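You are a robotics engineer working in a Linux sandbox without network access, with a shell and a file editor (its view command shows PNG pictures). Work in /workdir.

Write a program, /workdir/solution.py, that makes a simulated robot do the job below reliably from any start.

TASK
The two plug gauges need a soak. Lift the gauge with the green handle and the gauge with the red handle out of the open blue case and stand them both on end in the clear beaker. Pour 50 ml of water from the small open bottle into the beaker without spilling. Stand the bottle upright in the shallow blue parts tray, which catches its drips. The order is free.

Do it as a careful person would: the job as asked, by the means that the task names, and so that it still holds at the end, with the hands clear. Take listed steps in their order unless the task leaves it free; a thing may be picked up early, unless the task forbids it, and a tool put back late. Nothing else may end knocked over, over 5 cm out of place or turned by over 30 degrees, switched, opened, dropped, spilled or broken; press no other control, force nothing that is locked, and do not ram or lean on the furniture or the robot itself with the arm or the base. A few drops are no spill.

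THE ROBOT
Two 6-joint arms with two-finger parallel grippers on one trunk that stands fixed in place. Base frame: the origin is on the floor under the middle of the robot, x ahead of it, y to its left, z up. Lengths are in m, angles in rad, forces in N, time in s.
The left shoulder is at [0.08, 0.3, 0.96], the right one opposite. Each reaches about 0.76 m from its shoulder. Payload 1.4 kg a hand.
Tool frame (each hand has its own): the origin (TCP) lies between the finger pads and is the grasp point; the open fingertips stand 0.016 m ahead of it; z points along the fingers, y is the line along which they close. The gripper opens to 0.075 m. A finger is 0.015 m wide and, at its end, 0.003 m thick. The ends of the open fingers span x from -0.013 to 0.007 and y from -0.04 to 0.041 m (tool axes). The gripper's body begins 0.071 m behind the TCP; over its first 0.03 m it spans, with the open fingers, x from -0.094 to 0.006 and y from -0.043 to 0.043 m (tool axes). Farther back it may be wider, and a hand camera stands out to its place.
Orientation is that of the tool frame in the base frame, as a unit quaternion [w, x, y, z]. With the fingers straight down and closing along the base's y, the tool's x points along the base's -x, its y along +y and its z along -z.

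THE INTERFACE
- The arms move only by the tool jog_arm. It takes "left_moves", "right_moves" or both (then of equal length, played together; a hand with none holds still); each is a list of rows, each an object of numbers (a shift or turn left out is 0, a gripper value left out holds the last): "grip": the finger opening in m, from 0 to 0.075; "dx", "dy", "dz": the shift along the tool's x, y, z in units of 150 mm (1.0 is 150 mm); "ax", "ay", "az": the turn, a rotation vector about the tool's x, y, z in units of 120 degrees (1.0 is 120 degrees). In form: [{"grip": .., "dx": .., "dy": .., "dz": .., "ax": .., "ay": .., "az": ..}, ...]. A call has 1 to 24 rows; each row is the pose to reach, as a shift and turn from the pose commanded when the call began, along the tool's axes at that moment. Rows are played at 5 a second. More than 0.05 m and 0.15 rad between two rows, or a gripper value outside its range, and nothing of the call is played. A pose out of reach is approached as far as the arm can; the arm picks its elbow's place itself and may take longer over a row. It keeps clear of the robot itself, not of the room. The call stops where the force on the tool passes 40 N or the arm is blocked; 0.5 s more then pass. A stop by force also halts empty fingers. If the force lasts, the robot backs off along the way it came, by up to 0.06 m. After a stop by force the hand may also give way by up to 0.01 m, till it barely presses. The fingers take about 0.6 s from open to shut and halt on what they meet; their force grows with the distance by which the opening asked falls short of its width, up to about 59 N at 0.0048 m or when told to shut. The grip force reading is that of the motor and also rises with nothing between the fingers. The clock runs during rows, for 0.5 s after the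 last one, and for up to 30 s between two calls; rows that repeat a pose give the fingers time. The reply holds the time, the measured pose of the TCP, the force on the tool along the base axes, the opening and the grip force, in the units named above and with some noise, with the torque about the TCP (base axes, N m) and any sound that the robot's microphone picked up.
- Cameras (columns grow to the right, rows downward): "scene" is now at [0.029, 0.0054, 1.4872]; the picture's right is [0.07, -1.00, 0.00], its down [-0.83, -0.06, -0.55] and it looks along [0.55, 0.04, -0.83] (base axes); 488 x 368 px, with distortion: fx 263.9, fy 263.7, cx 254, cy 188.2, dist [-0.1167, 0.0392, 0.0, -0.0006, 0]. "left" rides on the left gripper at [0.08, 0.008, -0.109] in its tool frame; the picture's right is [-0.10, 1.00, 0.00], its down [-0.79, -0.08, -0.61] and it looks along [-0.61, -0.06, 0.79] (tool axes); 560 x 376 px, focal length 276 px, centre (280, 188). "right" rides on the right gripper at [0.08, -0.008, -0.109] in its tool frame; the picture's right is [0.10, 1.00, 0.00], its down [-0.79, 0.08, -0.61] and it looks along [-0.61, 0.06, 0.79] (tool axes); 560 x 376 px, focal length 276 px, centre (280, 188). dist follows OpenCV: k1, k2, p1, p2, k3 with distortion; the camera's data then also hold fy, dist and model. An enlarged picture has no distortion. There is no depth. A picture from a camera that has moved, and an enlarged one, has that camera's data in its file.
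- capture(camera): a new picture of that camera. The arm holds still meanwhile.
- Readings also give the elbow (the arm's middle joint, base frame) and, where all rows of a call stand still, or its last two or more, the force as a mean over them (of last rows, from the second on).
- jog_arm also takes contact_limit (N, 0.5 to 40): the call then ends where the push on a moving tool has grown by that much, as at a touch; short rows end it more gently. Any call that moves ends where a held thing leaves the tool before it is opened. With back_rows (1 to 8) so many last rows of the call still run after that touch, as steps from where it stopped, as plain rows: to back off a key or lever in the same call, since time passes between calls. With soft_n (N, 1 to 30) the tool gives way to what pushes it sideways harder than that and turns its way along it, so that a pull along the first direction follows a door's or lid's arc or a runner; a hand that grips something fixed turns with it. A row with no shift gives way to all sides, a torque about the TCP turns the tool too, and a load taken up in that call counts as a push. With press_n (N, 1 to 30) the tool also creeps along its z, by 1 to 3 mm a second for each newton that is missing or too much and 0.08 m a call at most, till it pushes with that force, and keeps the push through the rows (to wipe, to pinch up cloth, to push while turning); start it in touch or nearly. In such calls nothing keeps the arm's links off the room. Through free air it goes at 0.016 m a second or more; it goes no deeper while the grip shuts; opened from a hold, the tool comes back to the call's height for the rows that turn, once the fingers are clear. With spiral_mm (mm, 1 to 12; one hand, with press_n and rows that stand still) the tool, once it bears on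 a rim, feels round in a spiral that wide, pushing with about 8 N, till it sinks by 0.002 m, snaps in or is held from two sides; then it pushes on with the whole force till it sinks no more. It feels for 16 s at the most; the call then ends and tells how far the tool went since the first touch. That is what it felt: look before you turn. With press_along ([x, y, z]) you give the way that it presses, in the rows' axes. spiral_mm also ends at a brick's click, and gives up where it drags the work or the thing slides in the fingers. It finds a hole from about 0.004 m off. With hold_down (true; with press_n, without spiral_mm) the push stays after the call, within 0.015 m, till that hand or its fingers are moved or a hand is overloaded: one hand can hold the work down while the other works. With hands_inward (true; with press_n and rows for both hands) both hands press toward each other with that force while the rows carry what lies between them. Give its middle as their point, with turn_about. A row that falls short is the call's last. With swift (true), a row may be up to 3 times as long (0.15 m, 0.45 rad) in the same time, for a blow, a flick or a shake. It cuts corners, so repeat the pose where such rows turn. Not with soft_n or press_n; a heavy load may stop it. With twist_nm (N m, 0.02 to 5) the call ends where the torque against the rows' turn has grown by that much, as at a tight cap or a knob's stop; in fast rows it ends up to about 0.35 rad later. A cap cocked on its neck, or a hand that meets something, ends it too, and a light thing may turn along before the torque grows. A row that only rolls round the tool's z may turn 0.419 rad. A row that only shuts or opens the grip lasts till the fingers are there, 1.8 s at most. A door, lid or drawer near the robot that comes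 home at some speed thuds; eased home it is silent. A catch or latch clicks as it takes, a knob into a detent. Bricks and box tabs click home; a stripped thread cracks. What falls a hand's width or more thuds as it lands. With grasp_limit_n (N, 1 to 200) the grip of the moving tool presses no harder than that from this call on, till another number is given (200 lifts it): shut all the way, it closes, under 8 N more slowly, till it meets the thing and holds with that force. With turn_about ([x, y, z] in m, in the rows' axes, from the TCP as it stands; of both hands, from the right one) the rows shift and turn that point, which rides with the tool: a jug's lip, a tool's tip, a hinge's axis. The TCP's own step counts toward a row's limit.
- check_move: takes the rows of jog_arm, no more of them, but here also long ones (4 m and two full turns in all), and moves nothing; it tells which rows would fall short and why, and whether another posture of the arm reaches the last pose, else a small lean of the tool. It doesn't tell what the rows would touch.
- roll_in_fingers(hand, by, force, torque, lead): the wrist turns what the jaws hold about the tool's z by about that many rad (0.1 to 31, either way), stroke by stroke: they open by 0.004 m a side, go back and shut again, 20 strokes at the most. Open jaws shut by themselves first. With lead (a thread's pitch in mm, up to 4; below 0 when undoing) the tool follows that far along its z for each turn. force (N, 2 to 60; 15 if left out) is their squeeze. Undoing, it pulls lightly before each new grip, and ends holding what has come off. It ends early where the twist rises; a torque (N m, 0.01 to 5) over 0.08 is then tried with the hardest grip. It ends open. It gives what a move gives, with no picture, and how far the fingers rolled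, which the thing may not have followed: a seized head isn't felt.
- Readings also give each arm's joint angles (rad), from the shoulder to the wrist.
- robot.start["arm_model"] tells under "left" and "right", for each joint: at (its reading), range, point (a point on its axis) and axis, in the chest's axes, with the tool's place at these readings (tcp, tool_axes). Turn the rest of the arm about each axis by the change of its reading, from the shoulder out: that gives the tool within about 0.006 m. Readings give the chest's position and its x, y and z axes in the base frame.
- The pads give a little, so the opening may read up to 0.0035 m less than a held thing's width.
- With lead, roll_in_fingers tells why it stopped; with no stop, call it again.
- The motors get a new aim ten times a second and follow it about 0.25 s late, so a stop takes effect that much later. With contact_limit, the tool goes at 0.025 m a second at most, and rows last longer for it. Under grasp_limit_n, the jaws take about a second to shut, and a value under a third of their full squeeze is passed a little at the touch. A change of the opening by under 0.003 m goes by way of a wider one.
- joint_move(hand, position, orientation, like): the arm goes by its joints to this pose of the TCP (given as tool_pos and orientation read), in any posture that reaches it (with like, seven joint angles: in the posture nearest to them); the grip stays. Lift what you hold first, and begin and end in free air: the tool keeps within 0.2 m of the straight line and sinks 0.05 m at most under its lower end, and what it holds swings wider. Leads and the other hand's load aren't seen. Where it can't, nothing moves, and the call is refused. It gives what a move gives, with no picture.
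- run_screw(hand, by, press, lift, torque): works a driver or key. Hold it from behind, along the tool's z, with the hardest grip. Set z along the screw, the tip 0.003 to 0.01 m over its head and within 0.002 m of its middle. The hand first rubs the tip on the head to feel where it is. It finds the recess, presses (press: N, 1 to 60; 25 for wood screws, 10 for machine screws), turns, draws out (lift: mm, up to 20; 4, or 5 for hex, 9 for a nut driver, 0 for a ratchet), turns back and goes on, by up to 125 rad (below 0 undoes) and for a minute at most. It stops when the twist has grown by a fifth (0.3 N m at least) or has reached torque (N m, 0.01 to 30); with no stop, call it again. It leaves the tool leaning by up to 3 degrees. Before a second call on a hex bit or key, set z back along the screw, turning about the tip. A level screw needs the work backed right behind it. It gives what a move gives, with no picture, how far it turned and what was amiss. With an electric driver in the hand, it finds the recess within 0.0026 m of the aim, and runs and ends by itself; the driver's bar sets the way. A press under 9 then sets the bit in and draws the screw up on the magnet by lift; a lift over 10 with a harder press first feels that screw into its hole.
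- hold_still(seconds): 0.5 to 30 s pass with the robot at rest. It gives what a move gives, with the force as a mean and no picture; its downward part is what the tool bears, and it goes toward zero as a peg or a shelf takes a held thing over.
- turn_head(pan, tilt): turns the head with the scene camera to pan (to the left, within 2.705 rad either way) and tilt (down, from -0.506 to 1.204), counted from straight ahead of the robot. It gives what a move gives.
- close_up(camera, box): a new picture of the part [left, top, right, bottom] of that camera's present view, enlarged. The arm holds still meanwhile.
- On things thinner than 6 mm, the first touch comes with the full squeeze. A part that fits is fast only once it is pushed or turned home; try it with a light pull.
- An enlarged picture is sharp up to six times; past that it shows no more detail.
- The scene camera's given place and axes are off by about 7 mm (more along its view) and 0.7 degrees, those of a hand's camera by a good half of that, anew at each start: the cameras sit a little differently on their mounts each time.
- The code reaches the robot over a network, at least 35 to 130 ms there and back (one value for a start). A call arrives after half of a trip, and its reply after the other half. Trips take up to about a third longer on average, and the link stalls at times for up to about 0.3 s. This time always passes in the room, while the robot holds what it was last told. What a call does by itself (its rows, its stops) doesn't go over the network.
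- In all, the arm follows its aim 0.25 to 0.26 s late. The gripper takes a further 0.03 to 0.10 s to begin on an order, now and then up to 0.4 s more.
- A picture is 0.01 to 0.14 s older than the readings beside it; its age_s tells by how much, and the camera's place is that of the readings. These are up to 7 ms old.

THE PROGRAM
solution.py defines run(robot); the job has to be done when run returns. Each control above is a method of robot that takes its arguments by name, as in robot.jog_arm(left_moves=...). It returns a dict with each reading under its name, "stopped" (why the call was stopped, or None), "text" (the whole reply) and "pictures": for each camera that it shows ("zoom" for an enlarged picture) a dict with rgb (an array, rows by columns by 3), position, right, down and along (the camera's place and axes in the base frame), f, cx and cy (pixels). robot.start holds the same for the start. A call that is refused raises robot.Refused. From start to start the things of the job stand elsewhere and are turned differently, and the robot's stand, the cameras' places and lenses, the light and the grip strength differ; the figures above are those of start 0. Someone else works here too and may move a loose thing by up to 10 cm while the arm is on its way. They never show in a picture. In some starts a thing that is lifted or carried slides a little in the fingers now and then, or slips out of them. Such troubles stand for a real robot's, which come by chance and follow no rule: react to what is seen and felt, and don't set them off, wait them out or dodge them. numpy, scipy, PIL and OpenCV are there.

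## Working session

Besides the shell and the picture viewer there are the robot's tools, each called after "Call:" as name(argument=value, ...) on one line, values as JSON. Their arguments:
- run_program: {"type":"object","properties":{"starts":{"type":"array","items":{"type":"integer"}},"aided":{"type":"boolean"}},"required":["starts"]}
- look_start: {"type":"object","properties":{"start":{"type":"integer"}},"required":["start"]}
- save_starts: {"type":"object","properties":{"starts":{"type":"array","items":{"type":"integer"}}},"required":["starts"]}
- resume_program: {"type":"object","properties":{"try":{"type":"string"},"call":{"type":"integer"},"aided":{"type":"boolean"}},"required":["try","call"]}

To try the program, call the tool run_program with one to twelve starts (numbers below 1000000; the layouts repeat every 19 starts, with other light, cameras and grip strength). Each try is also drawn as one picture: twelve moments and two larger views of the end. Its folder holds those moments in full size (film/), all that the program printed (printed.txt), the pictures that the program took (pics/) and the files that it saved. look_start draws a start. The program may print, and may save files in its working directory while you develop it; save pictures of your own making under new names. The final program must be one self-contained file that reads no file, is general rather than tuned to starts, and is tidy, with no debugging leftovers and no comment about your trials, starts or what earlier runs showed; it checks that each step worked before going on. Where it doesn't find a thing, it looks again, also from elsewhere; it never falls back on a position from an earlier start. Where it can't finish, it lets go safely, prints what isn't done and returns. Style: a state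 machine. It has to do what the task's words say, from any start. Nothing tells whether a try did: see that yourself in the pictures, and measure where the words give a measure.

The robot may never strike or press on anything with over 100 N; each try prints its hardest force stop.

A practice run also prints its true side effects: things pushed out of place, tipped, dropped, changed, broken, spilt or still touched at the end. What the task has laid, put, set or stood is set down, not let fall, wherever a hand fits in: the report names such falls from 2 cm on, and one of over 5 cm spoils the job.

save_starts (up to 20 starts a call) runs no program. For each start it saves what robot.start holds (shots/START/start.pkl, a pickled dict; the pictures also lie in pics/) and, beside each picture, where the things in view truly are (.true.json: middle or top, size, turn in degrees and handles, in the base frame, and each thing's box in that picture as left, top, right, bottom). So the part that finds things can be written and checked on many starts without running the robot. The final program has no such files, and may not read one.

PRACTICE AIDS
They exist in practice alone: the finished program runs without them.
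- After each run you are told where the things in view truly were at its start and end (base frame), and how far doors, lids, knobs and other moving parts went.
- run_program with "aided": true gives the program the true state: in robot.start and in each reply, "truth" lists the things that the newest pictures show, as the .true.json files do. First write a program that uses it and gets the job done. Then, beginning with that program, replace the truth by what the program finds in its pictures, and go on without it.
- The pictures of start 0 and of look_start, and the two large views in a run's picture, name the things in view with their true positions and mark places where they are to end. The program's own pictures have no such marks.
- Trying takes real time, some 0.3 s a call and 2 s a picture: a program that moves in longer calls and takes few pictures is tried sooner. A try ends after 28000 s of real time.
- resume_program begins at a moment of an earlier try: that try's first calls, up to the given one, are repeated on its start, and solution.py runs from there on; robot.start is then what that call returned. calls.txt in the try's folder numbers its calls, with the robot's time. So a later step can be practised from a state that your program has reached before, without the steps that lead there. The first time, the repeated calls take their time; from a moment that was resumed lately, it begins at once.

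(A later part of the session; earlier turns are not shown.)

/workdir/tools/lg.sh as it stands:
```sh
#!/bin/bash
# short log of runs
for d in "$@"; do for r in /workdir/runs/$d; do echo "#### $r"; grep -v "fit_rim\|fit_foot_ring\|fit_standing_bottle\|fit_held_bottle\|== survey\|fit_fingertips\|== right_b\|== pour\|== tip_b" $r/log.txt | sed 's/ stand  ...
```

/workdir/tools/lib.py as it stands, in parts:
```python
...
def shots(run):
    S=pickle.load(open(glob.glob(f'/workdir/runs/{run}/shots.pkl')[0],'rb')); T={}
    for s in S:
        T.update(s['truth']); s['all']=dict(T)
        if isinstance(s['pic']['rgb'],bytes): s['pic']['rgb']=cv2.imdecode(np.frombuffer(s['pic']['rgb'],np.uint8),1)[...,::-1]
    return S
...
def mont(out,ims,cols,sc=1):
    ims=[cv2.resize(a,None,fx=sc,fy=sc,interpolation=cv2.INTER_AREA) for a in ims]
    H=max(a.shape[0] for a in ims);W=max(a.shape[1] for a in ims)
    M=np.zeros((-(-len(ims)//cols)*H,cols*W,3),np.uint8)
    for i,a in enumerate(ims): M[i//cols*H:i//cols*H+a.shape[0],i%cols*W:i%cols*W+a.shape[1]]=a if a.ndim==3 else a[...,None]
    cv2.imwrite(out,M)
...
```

View /workdir/view/a.png

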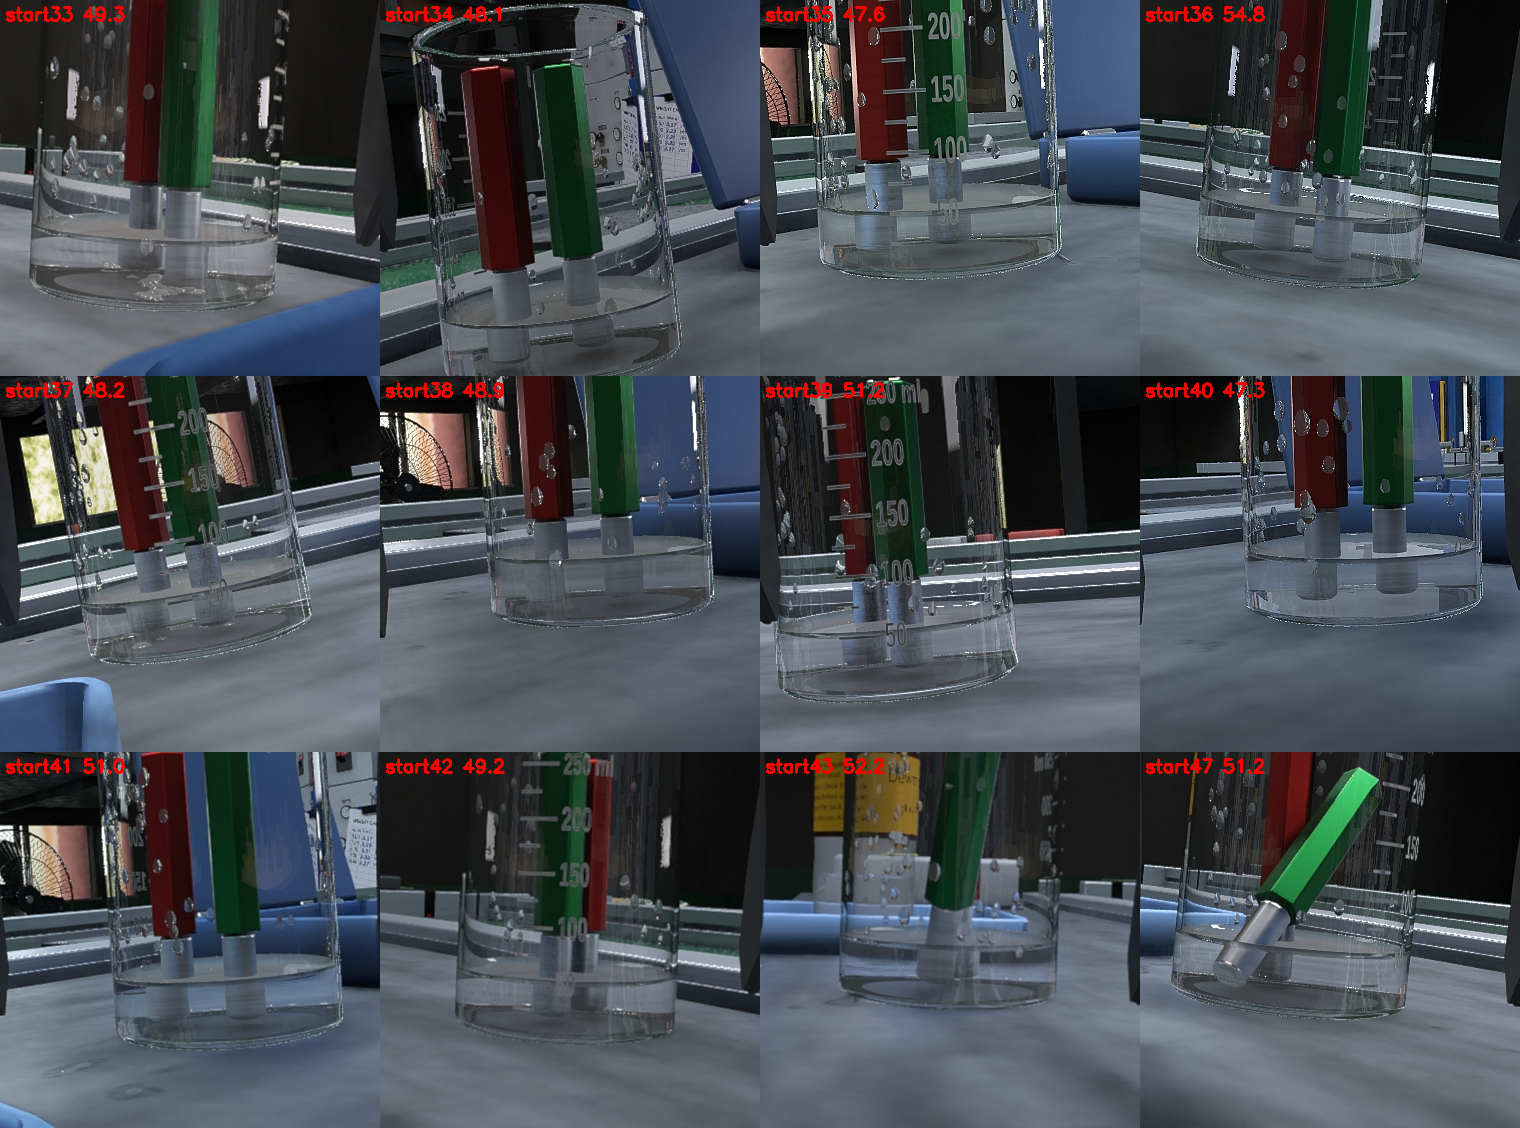

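```bash
cd /workdir; W=165 tools/lg.sh 028_start33 | grep -v "cross_sights\|fit_near_rim\|learn_error\|plan_watch\|plan_slant" | sed -n '/seek_gauge red/,$p' | cut -c1-165 | head -75
```

```text
[72 160s] == seek_gauge red
[74 160s] fit_lying_gauge [ 0.4534 -0.1874] 0.96 est-true [12.4 12.6 -0. ]
[75 160s] fit_lying_gauge [ 0.5046 -0.1867] 0.99 est-true [13.6 13.3 -0. ]
[75 160s] == grip_gauge red
[75 160s] plan_pick (0.005, 0, 0, 1) (np.float64(0.035), 0.029)
[77 175s] fit_near_gauge [-12.7   3.4  -0.5] -87.9
[78 178s] fit_near_gauge [ 0.8  3.7 -2.5] -87.7
[78 180s] set_gap right 0.029 short [0.1 0.7 7.1] beaker [0.5165 0.0023]
[78 189s] lower_till_touch True at [ 0.4428 -0.1869  0.8999] lag 5.7 pressing [ 0.9  1.5 12.4] steps [3.3 3.4 1.8 2.8 3.3 2.3 0.2 0.2]
[78 191s] squeeze right 0.0141 short [-0.9  0.7 12.6]
[79 192s] fit_held_gauge [ 4.5  0.  -0. ] 1.1deg 0.66 end [-30.5  -0.6   9. ] slant 0 est-true [-8.2 -3.   2. ] lean 91 true tilt 29 z [0.918, 0.938] at [ -76.5 -202
[79 192s] == lay_gauge red
[80 203s] fit_held_gauge [-1.7 -0.  -0.3] 0.4deg 0.46 end [-32.2  -1.    9. ] slant 0 est-true [-10.3  -6.7   0.9] lean 90 true tilt 22 z [0.934, 0.954] at [ -12.5 -
[81 214s] lower_till_touch True at [ 0.5005 -0.3566  0.8958] lag 5.9 pressing [ 0.5 -0.3 14.9] steps [4.2 2.8 3.  4.1 2.8 3.  0.4 0.1 0.3 0.3]
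[81 216s] set_gap right 0.0289 short [ 4.1 -1.7 14.3] beaker [0.5165 0.0023]
[81 217s] == grip_gauge red
[81 217s] plan_pick (-0.0245, 34, 0, 1) (np.float64(0.035), 0.029)
[82 222s] fit_near_gauge [-0.8  1.   3.9] 69.7
[82 224s] set_gap right 0.0294 short [ 1.4 -1.1  1.3] beaker [0.5165 0.0023]
[82 232s] lower_till_touch True at [ 0.49   -0.3909  0.8951] lag -0.1 pressing [ 2.  -0.9  9.1] steps [ 2.1  3.7  2.7  2.9  0.2 -0.   0.2]
[82 234s] squeeze right 0.014 short [ 3.3 -0.9  9.1]
[83 235s] fit_held_gauge [ 1.7 -0.  -2.1] 2.8deg 0.90 end [ 0.3 -0.8  9.8] slant 34 est-true [-13.7  -1.8   3.5] lean 90 true tilt 30 z [0.906, 0.927] at [  -8.5 -35
[83 235s] == post_watch red
[90 242s] == carry_gauge red
[90 242s] plan_gauge_stand 71/34 /34 /22 score 17.5 room 6.4 [] foot [16.  -0.5 12. ] lean 0
[90 253s] == aim_gauge red
[91 253s] fit_held_gauge [-0.8 -0.   1.4] 0.5deg 0.62 end [-0.3  0.4  9.4] slant 34 est-true [-9.9 -5.5  3.5] lean 12 true tilt 101 z [0.997, 1.079] at [12.5 11.7]
[94 253s] sight_gauge 72/21 by 12.9 error [10.7  6.6 -3.9] [1.3 1.1 0.3] est-true [-0.1  2.1 -0.1]
[94 253s] plan_gauge_stand 71/34 /34 /22 score 17.8 room 6.7 [] foot [16.  -0.4 12. ] lean 0
[94 257s] creep off [0.4 0.3 1.1] lag [ 1.5 -0.7 -2.8] elbow 1.27
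[95 257s] fit_held_gauge [-0.3 -0.   0. ] 0.0deg 0.60 end [-0.6  0.5  9.2] slant 34 est-true [0.4 2.5 0.4] lean 12 true tilt 101 z [1.002, 1.084] at [2.5 4.7]
[98 257s] sight_gauge 71/23 by 3.5 error [ 9.1  6.5 -0.9] [1.1 1.2 0.3] est-true [-1.3  2.3  3.3]
[98 257s] plan_gauge_stand 71/34 /34 /22 score 17.8 room 6.6 [] foot [16.  -0.4 12. ] lean 0
[98 257s] == stand_gauge red
[98 263s] creep off [-0.   0.7  0.1] lag [ 1.3 -1.1 -1.4] elbow 1.07
[101 263s] sight_gauge 71/33 by 3.5 error [10.9  3.6 -3.7] [2.4 1.6 0.3] est-true [-0.3  1.   0.4]
[101 268s] creep off [-0.   0.4  3.7] lag [ 1.6 -1.2 -1.8] elbow 1.29
[101 269s] set_gap right 0.0188 short [ 1.5 -1.2 -1.8] beaker [0.5165 0.0023]
[106 284s] find_standing_gauge red foot [ 5.  13.1  4. ] top [ 5.  13.1 84. ] lean 0 est-true [-1.5 -0.6 -0. ] true tilt 90 z [0.884, 0.964] at [ 6.5 13.7]
[106 284s] inspect_beaker ml 49.3 
[106 284s] == seek_gauge green
[108 284s] fit_lying_gauge [ 0.5081 -0.1873] 0.99 est-true [13.1 13.7 -0. ]
[108 284s] == grip_gauge green
[108 284s] plan_pick (0.02, -12, 0, -1) (np.float64(0.035), 0.029)
[110 299s] fit_near_gauge [-15.    2.6   2.7] -87.3
[111 302s] fit_near_gauge [ 0.8 -2.2  2.1] -87.4
[111 304s] set_gap right 0.0293 short [ 1.1 -0.7  1.4] beaker [0.5165 0.0023]
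[111 311s] lower_till_touch True at [ 0.5074 -0.2079  0.9017] lag 0.8 pressing [12.5 -0.6 10.9] steps [1.6 3.  1.6 1.5 1.5 0.9 0.8]
[111 313s] squeeze right 0.0138 short [13.7 -0.4 10.4]
[112 315s] fit_held_gauge [-3.8 -0.   0.5] 0.2deg 0.96 end [48.1 -0.6 19.7] slant -12 est-true [-11.3  -4.1   2.2] lean 90 true tilt 25 z [0.918, 0.938] at [ -17.5 -
[112 315s] == lay_gauge green
[113 324s] fit_held_gauge [-0.1 -0.  -0.2] 0.3deg 0.82 end [48.3 -0.3 19.7] slant -12 est-true [-7.8 -3.6  3.7] lean 90 true tilt 18 z [0.93, 0.949] at [ -15.5 -351.
[114 324s] likeness 0.46
[114 324s] SETBACK the case has been moved
[114 324s] == recover green
[118 330s] find_standing_gauge red foot [ 5.  13.1  4. ] top [ 5.  13.1 84. ] lean 0 est-true [-1.5 -0.6 -0. ] true tilt 90 z [0.884, 0.964] at [ 6.5 13.7]
[118 330s] inspect_beaker ml 49.3 
[118 330s] == lay_gauge green
[119 340s] fit_held_gauge [0.1 0.  0.2] 0.1deg 0.82 end [48.2 -0.5 19.7] slant -12 est-true [-7.7 -3.4  2.5] lean 90 true tilt 17 z [0.933, 0.952] at [ -13.5 -351.3]
[120 348s] lower_till_touch True at [ 0.5129 -0.3355  0.9002] lag 0.3 pressing [ 6.1  1.1 10. ] steps [2.9 2.6 0.6 1.3 1.7 0.8 1.3]
[120 351s] set_gap right 0.0285 short [ 4.4  0.6 10.3] beaker [0.5165 0.0023]
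[120 352s] == grip_gauge green
[120 352s] plan_pick (-0.0245, 34, 0, 1) (np.float64(0.035), 0.029)
[121 361s] fit_near_gauge [-1.8 -2.   3.4] 70.8
[121 364s] set_gap right 0.0285 short [ 1.4 -0.7  2.4] beaker [0.5165 0.0023]
[121 372s] lower_till_touch True at [ 0.4927 -0.3911  0.8953] lag 0.4 pressing [ 1.4 -1.   9.3] steps [3.1 1.3 3.1 2.8 1.4 0.2 0.2]
[121 373s] squeeze right 0.0137 short [ 3.3 -0.3  9. ]
[122 375s] fit_held_gauge [ 1.4 -0.  -1.2] 1.4deg 0.95 end [ 0.  -0.5  9.6] slant 34 est-true [-13.3  -2.6   2.9] lean 91 true tilt 31 z [0.908, 0.929] at [  -6.5 -3
[122 375s] == post_watch green
[123 381s] likeness 0.53
[123 381s] SETBACK the case has been moved
[123 381s] == recover green
[129 387s] find_standing_gauge red foot [ 5.  13.1  4. ] top [ 5.  13.1 84. ] lean 0 est-true [-1.5 -0.6 -0. ] true tilt 90 z [0.884, 0.964] at [ 6.5 13.7]
[129 387s] inspect_beaker ml 49.3 
[129 387s] == post_watch green
```

```bash
cd /workdir; cat > /tmp/a2.py <<'E'
exec(open('/workdir/tools/lib.py').read())
S=shots('028_start33'); last=None
for i in range(72,140):
    s=S[i]; t=s['truth']
    k=[f"{n[:11]} {t[n]['centre']} {t[n]['yaw']}" for n in ('blue gauge case','gauge case catch','gauge case lid') if n in t]
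    if k!=last: print(i,s['tag'],s['cam'],round(s['read']['t'],1),*k)
    last=k
mont('/workdir/view/a.png',[S[i]['pic']['rgb'][...,::-1] for i in (108,109,110,111,112,113,114,122)],4,0.8)
E
python3 /tmp/a2.py
```

```text
Traceback (most recent call last):
  File "/tmp/a2.py", line 5, in <module>
    k=[f"{n[:11]} {t[n]['centre']} {t[n]['yaw']}" for n in ('blue gauge case','gauge case catch','gauge case lid') if n in t]
                                    ~~~~^^^^^^^
KeyError: 'yaw'
```

View /workdir/view/a.png

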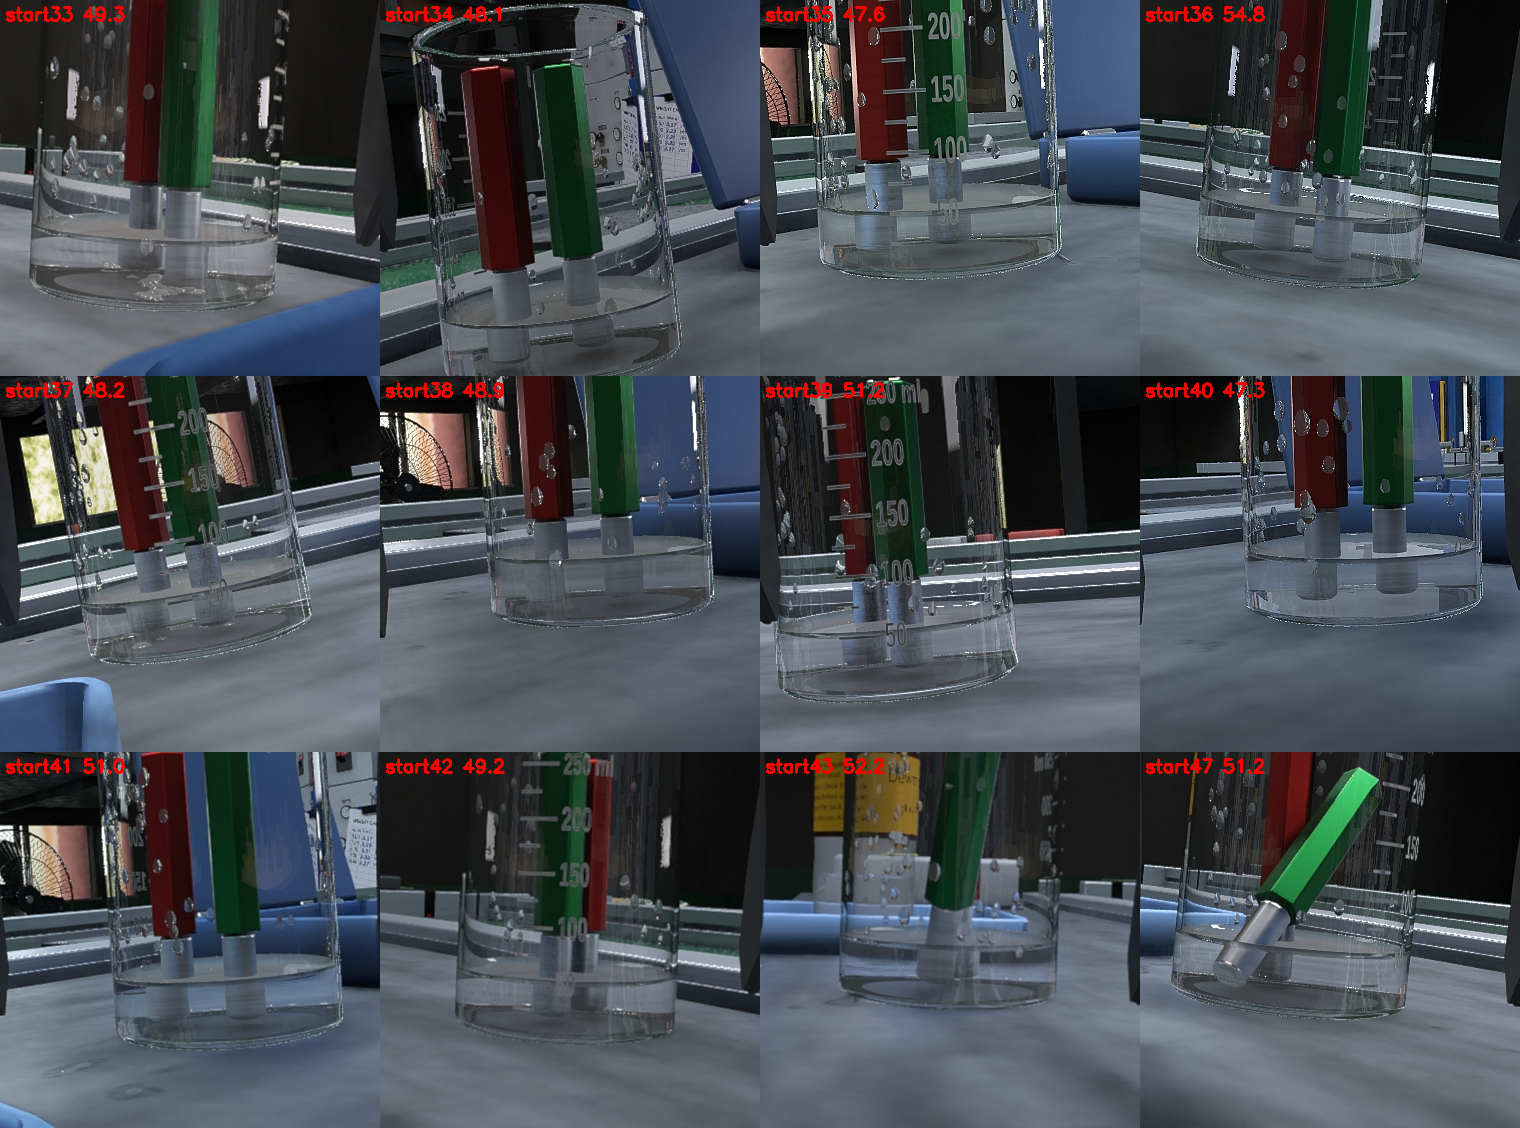

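```bash
cd /workdir; sed -i "s/t\[n\]\['yaw'\]/t[n].get('yaw')/" /tmp/a2.py; python3 /tmp/a2.py; grep -h "lower_till" runs/028_*/log.txt | sed 's/.*True at //' | awk '{print}' | grep -v "0\.9[5-9][0-9]*\] lag" | python3 -c "
import sys,re
for l in sys.stdin:
    m=re.search(r'pressing \[(.*?)\]',l); v=[float(x) for x in m.group(1).split()]
    if abs(v[0])>4 or abs(v[1])>4: print(l.strip())
"
```

```text
72 seek_gauge scene 159.7 blue gauge  [0.469, -0.2, 0.894] -180.0 gauge case  [0.399, -0.178, 0.905] None
75 grip_gauge scene 173.1 blue gauge  [0.469, -0.2, 0.894] -180.0 gauge case  [0.399, -0.178, 0.905] None gauge case  [0.556, -0.201, 0.971] None
78 grip_gauge right 192.0 blue gauge  [0.473, -0.201, 0.894] 180.0 gauge case  [0.403, -0.179, 0.905] None gauge case  [0.56, -0.202, 0.971] None
101 survey scene 284.3 blue gauge  [0.473, -0.201, 0.894] 180.0 gauge case  [0.403, -0.179, 0.905] None
108 grip_gauge scene 296.5 blue gauge  [0.473, -0.201, 0.894] 180.0 gauge case  [0.403, -0.179, 0.905] None gauge case  [0.56, -0.202, 0.971] None
109 grip_gauge right 299.1 blue gauge  [0.474, -0.201, 0.894] -180.0 gauge case  [0.404, -0.179, 0.905] None gauge case  [0.56, -0.201, 0.971] None
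110 grip_gauge right 301.6 blue gauge  [0.474, -0.201, 0.894] -180.0 gauge case  [0.404, -0.18, 0.905] None gauge case  [0.56, -0.201, 0.971] None
112 lay_gauge right 323.6 blue gauge  [0.474, -0.19, 0.894] -173.0 gauge case  [0.402, -0.176, 0.905] None gauge case  [0.56, -0.18, 0.971] None
114 survey scene 329.7 blue gauge  [0.474, -0.19, 0.894] -173.0 gauge case  [0.402, -0.177, 0.905] None gauge case  [0.56, -0.18, 0.971] None
120 grip_gauge right 361.2 blue gauge  [0.487, -0.197, 0.894] -166.0 gauge case  [0.414, -0.192, 0.905] None gauge case  [0.571, -0.177, 0.971] None
[ 0.5074 -0.2079  0.9017] lag 0.8 pressing [12.5 -0.6 10.9] steps [1.6 3.  1.6 1.5 1.5 0.9 0.8]
[ 0.5129 -0.3355  0.9002] lag 0.3 pressing [ 6.1  1.1 10. ] steps [2.9 2.6 0.6 1.3 1.7 0.8 1.3]
[ 0.5086 -0.2791  0.9021] lag 4.9 pressing [ 4.7 -0.6 12.4] steps [3.9 3.  3.8 2.  0.2 0.2 0.4]
[ 0.5114 -0.2795  0.9045] lag 4.8 pressing [ 7.1  1.4 11.5] steps [5.5 2.4 1.  0.7 1.3 0.4]
[ 0.4996 -0.0861  0.9051] lag -4.6 pressing [8.  1.3 2.3] steps [1.  1.  0.1]
[ 0.509  -0.2921  0.8993] lag -2.7 pressing [10.5  3.5  6.5] steps [2.3 2.5 0.7 1.2 1.  1.1]
```

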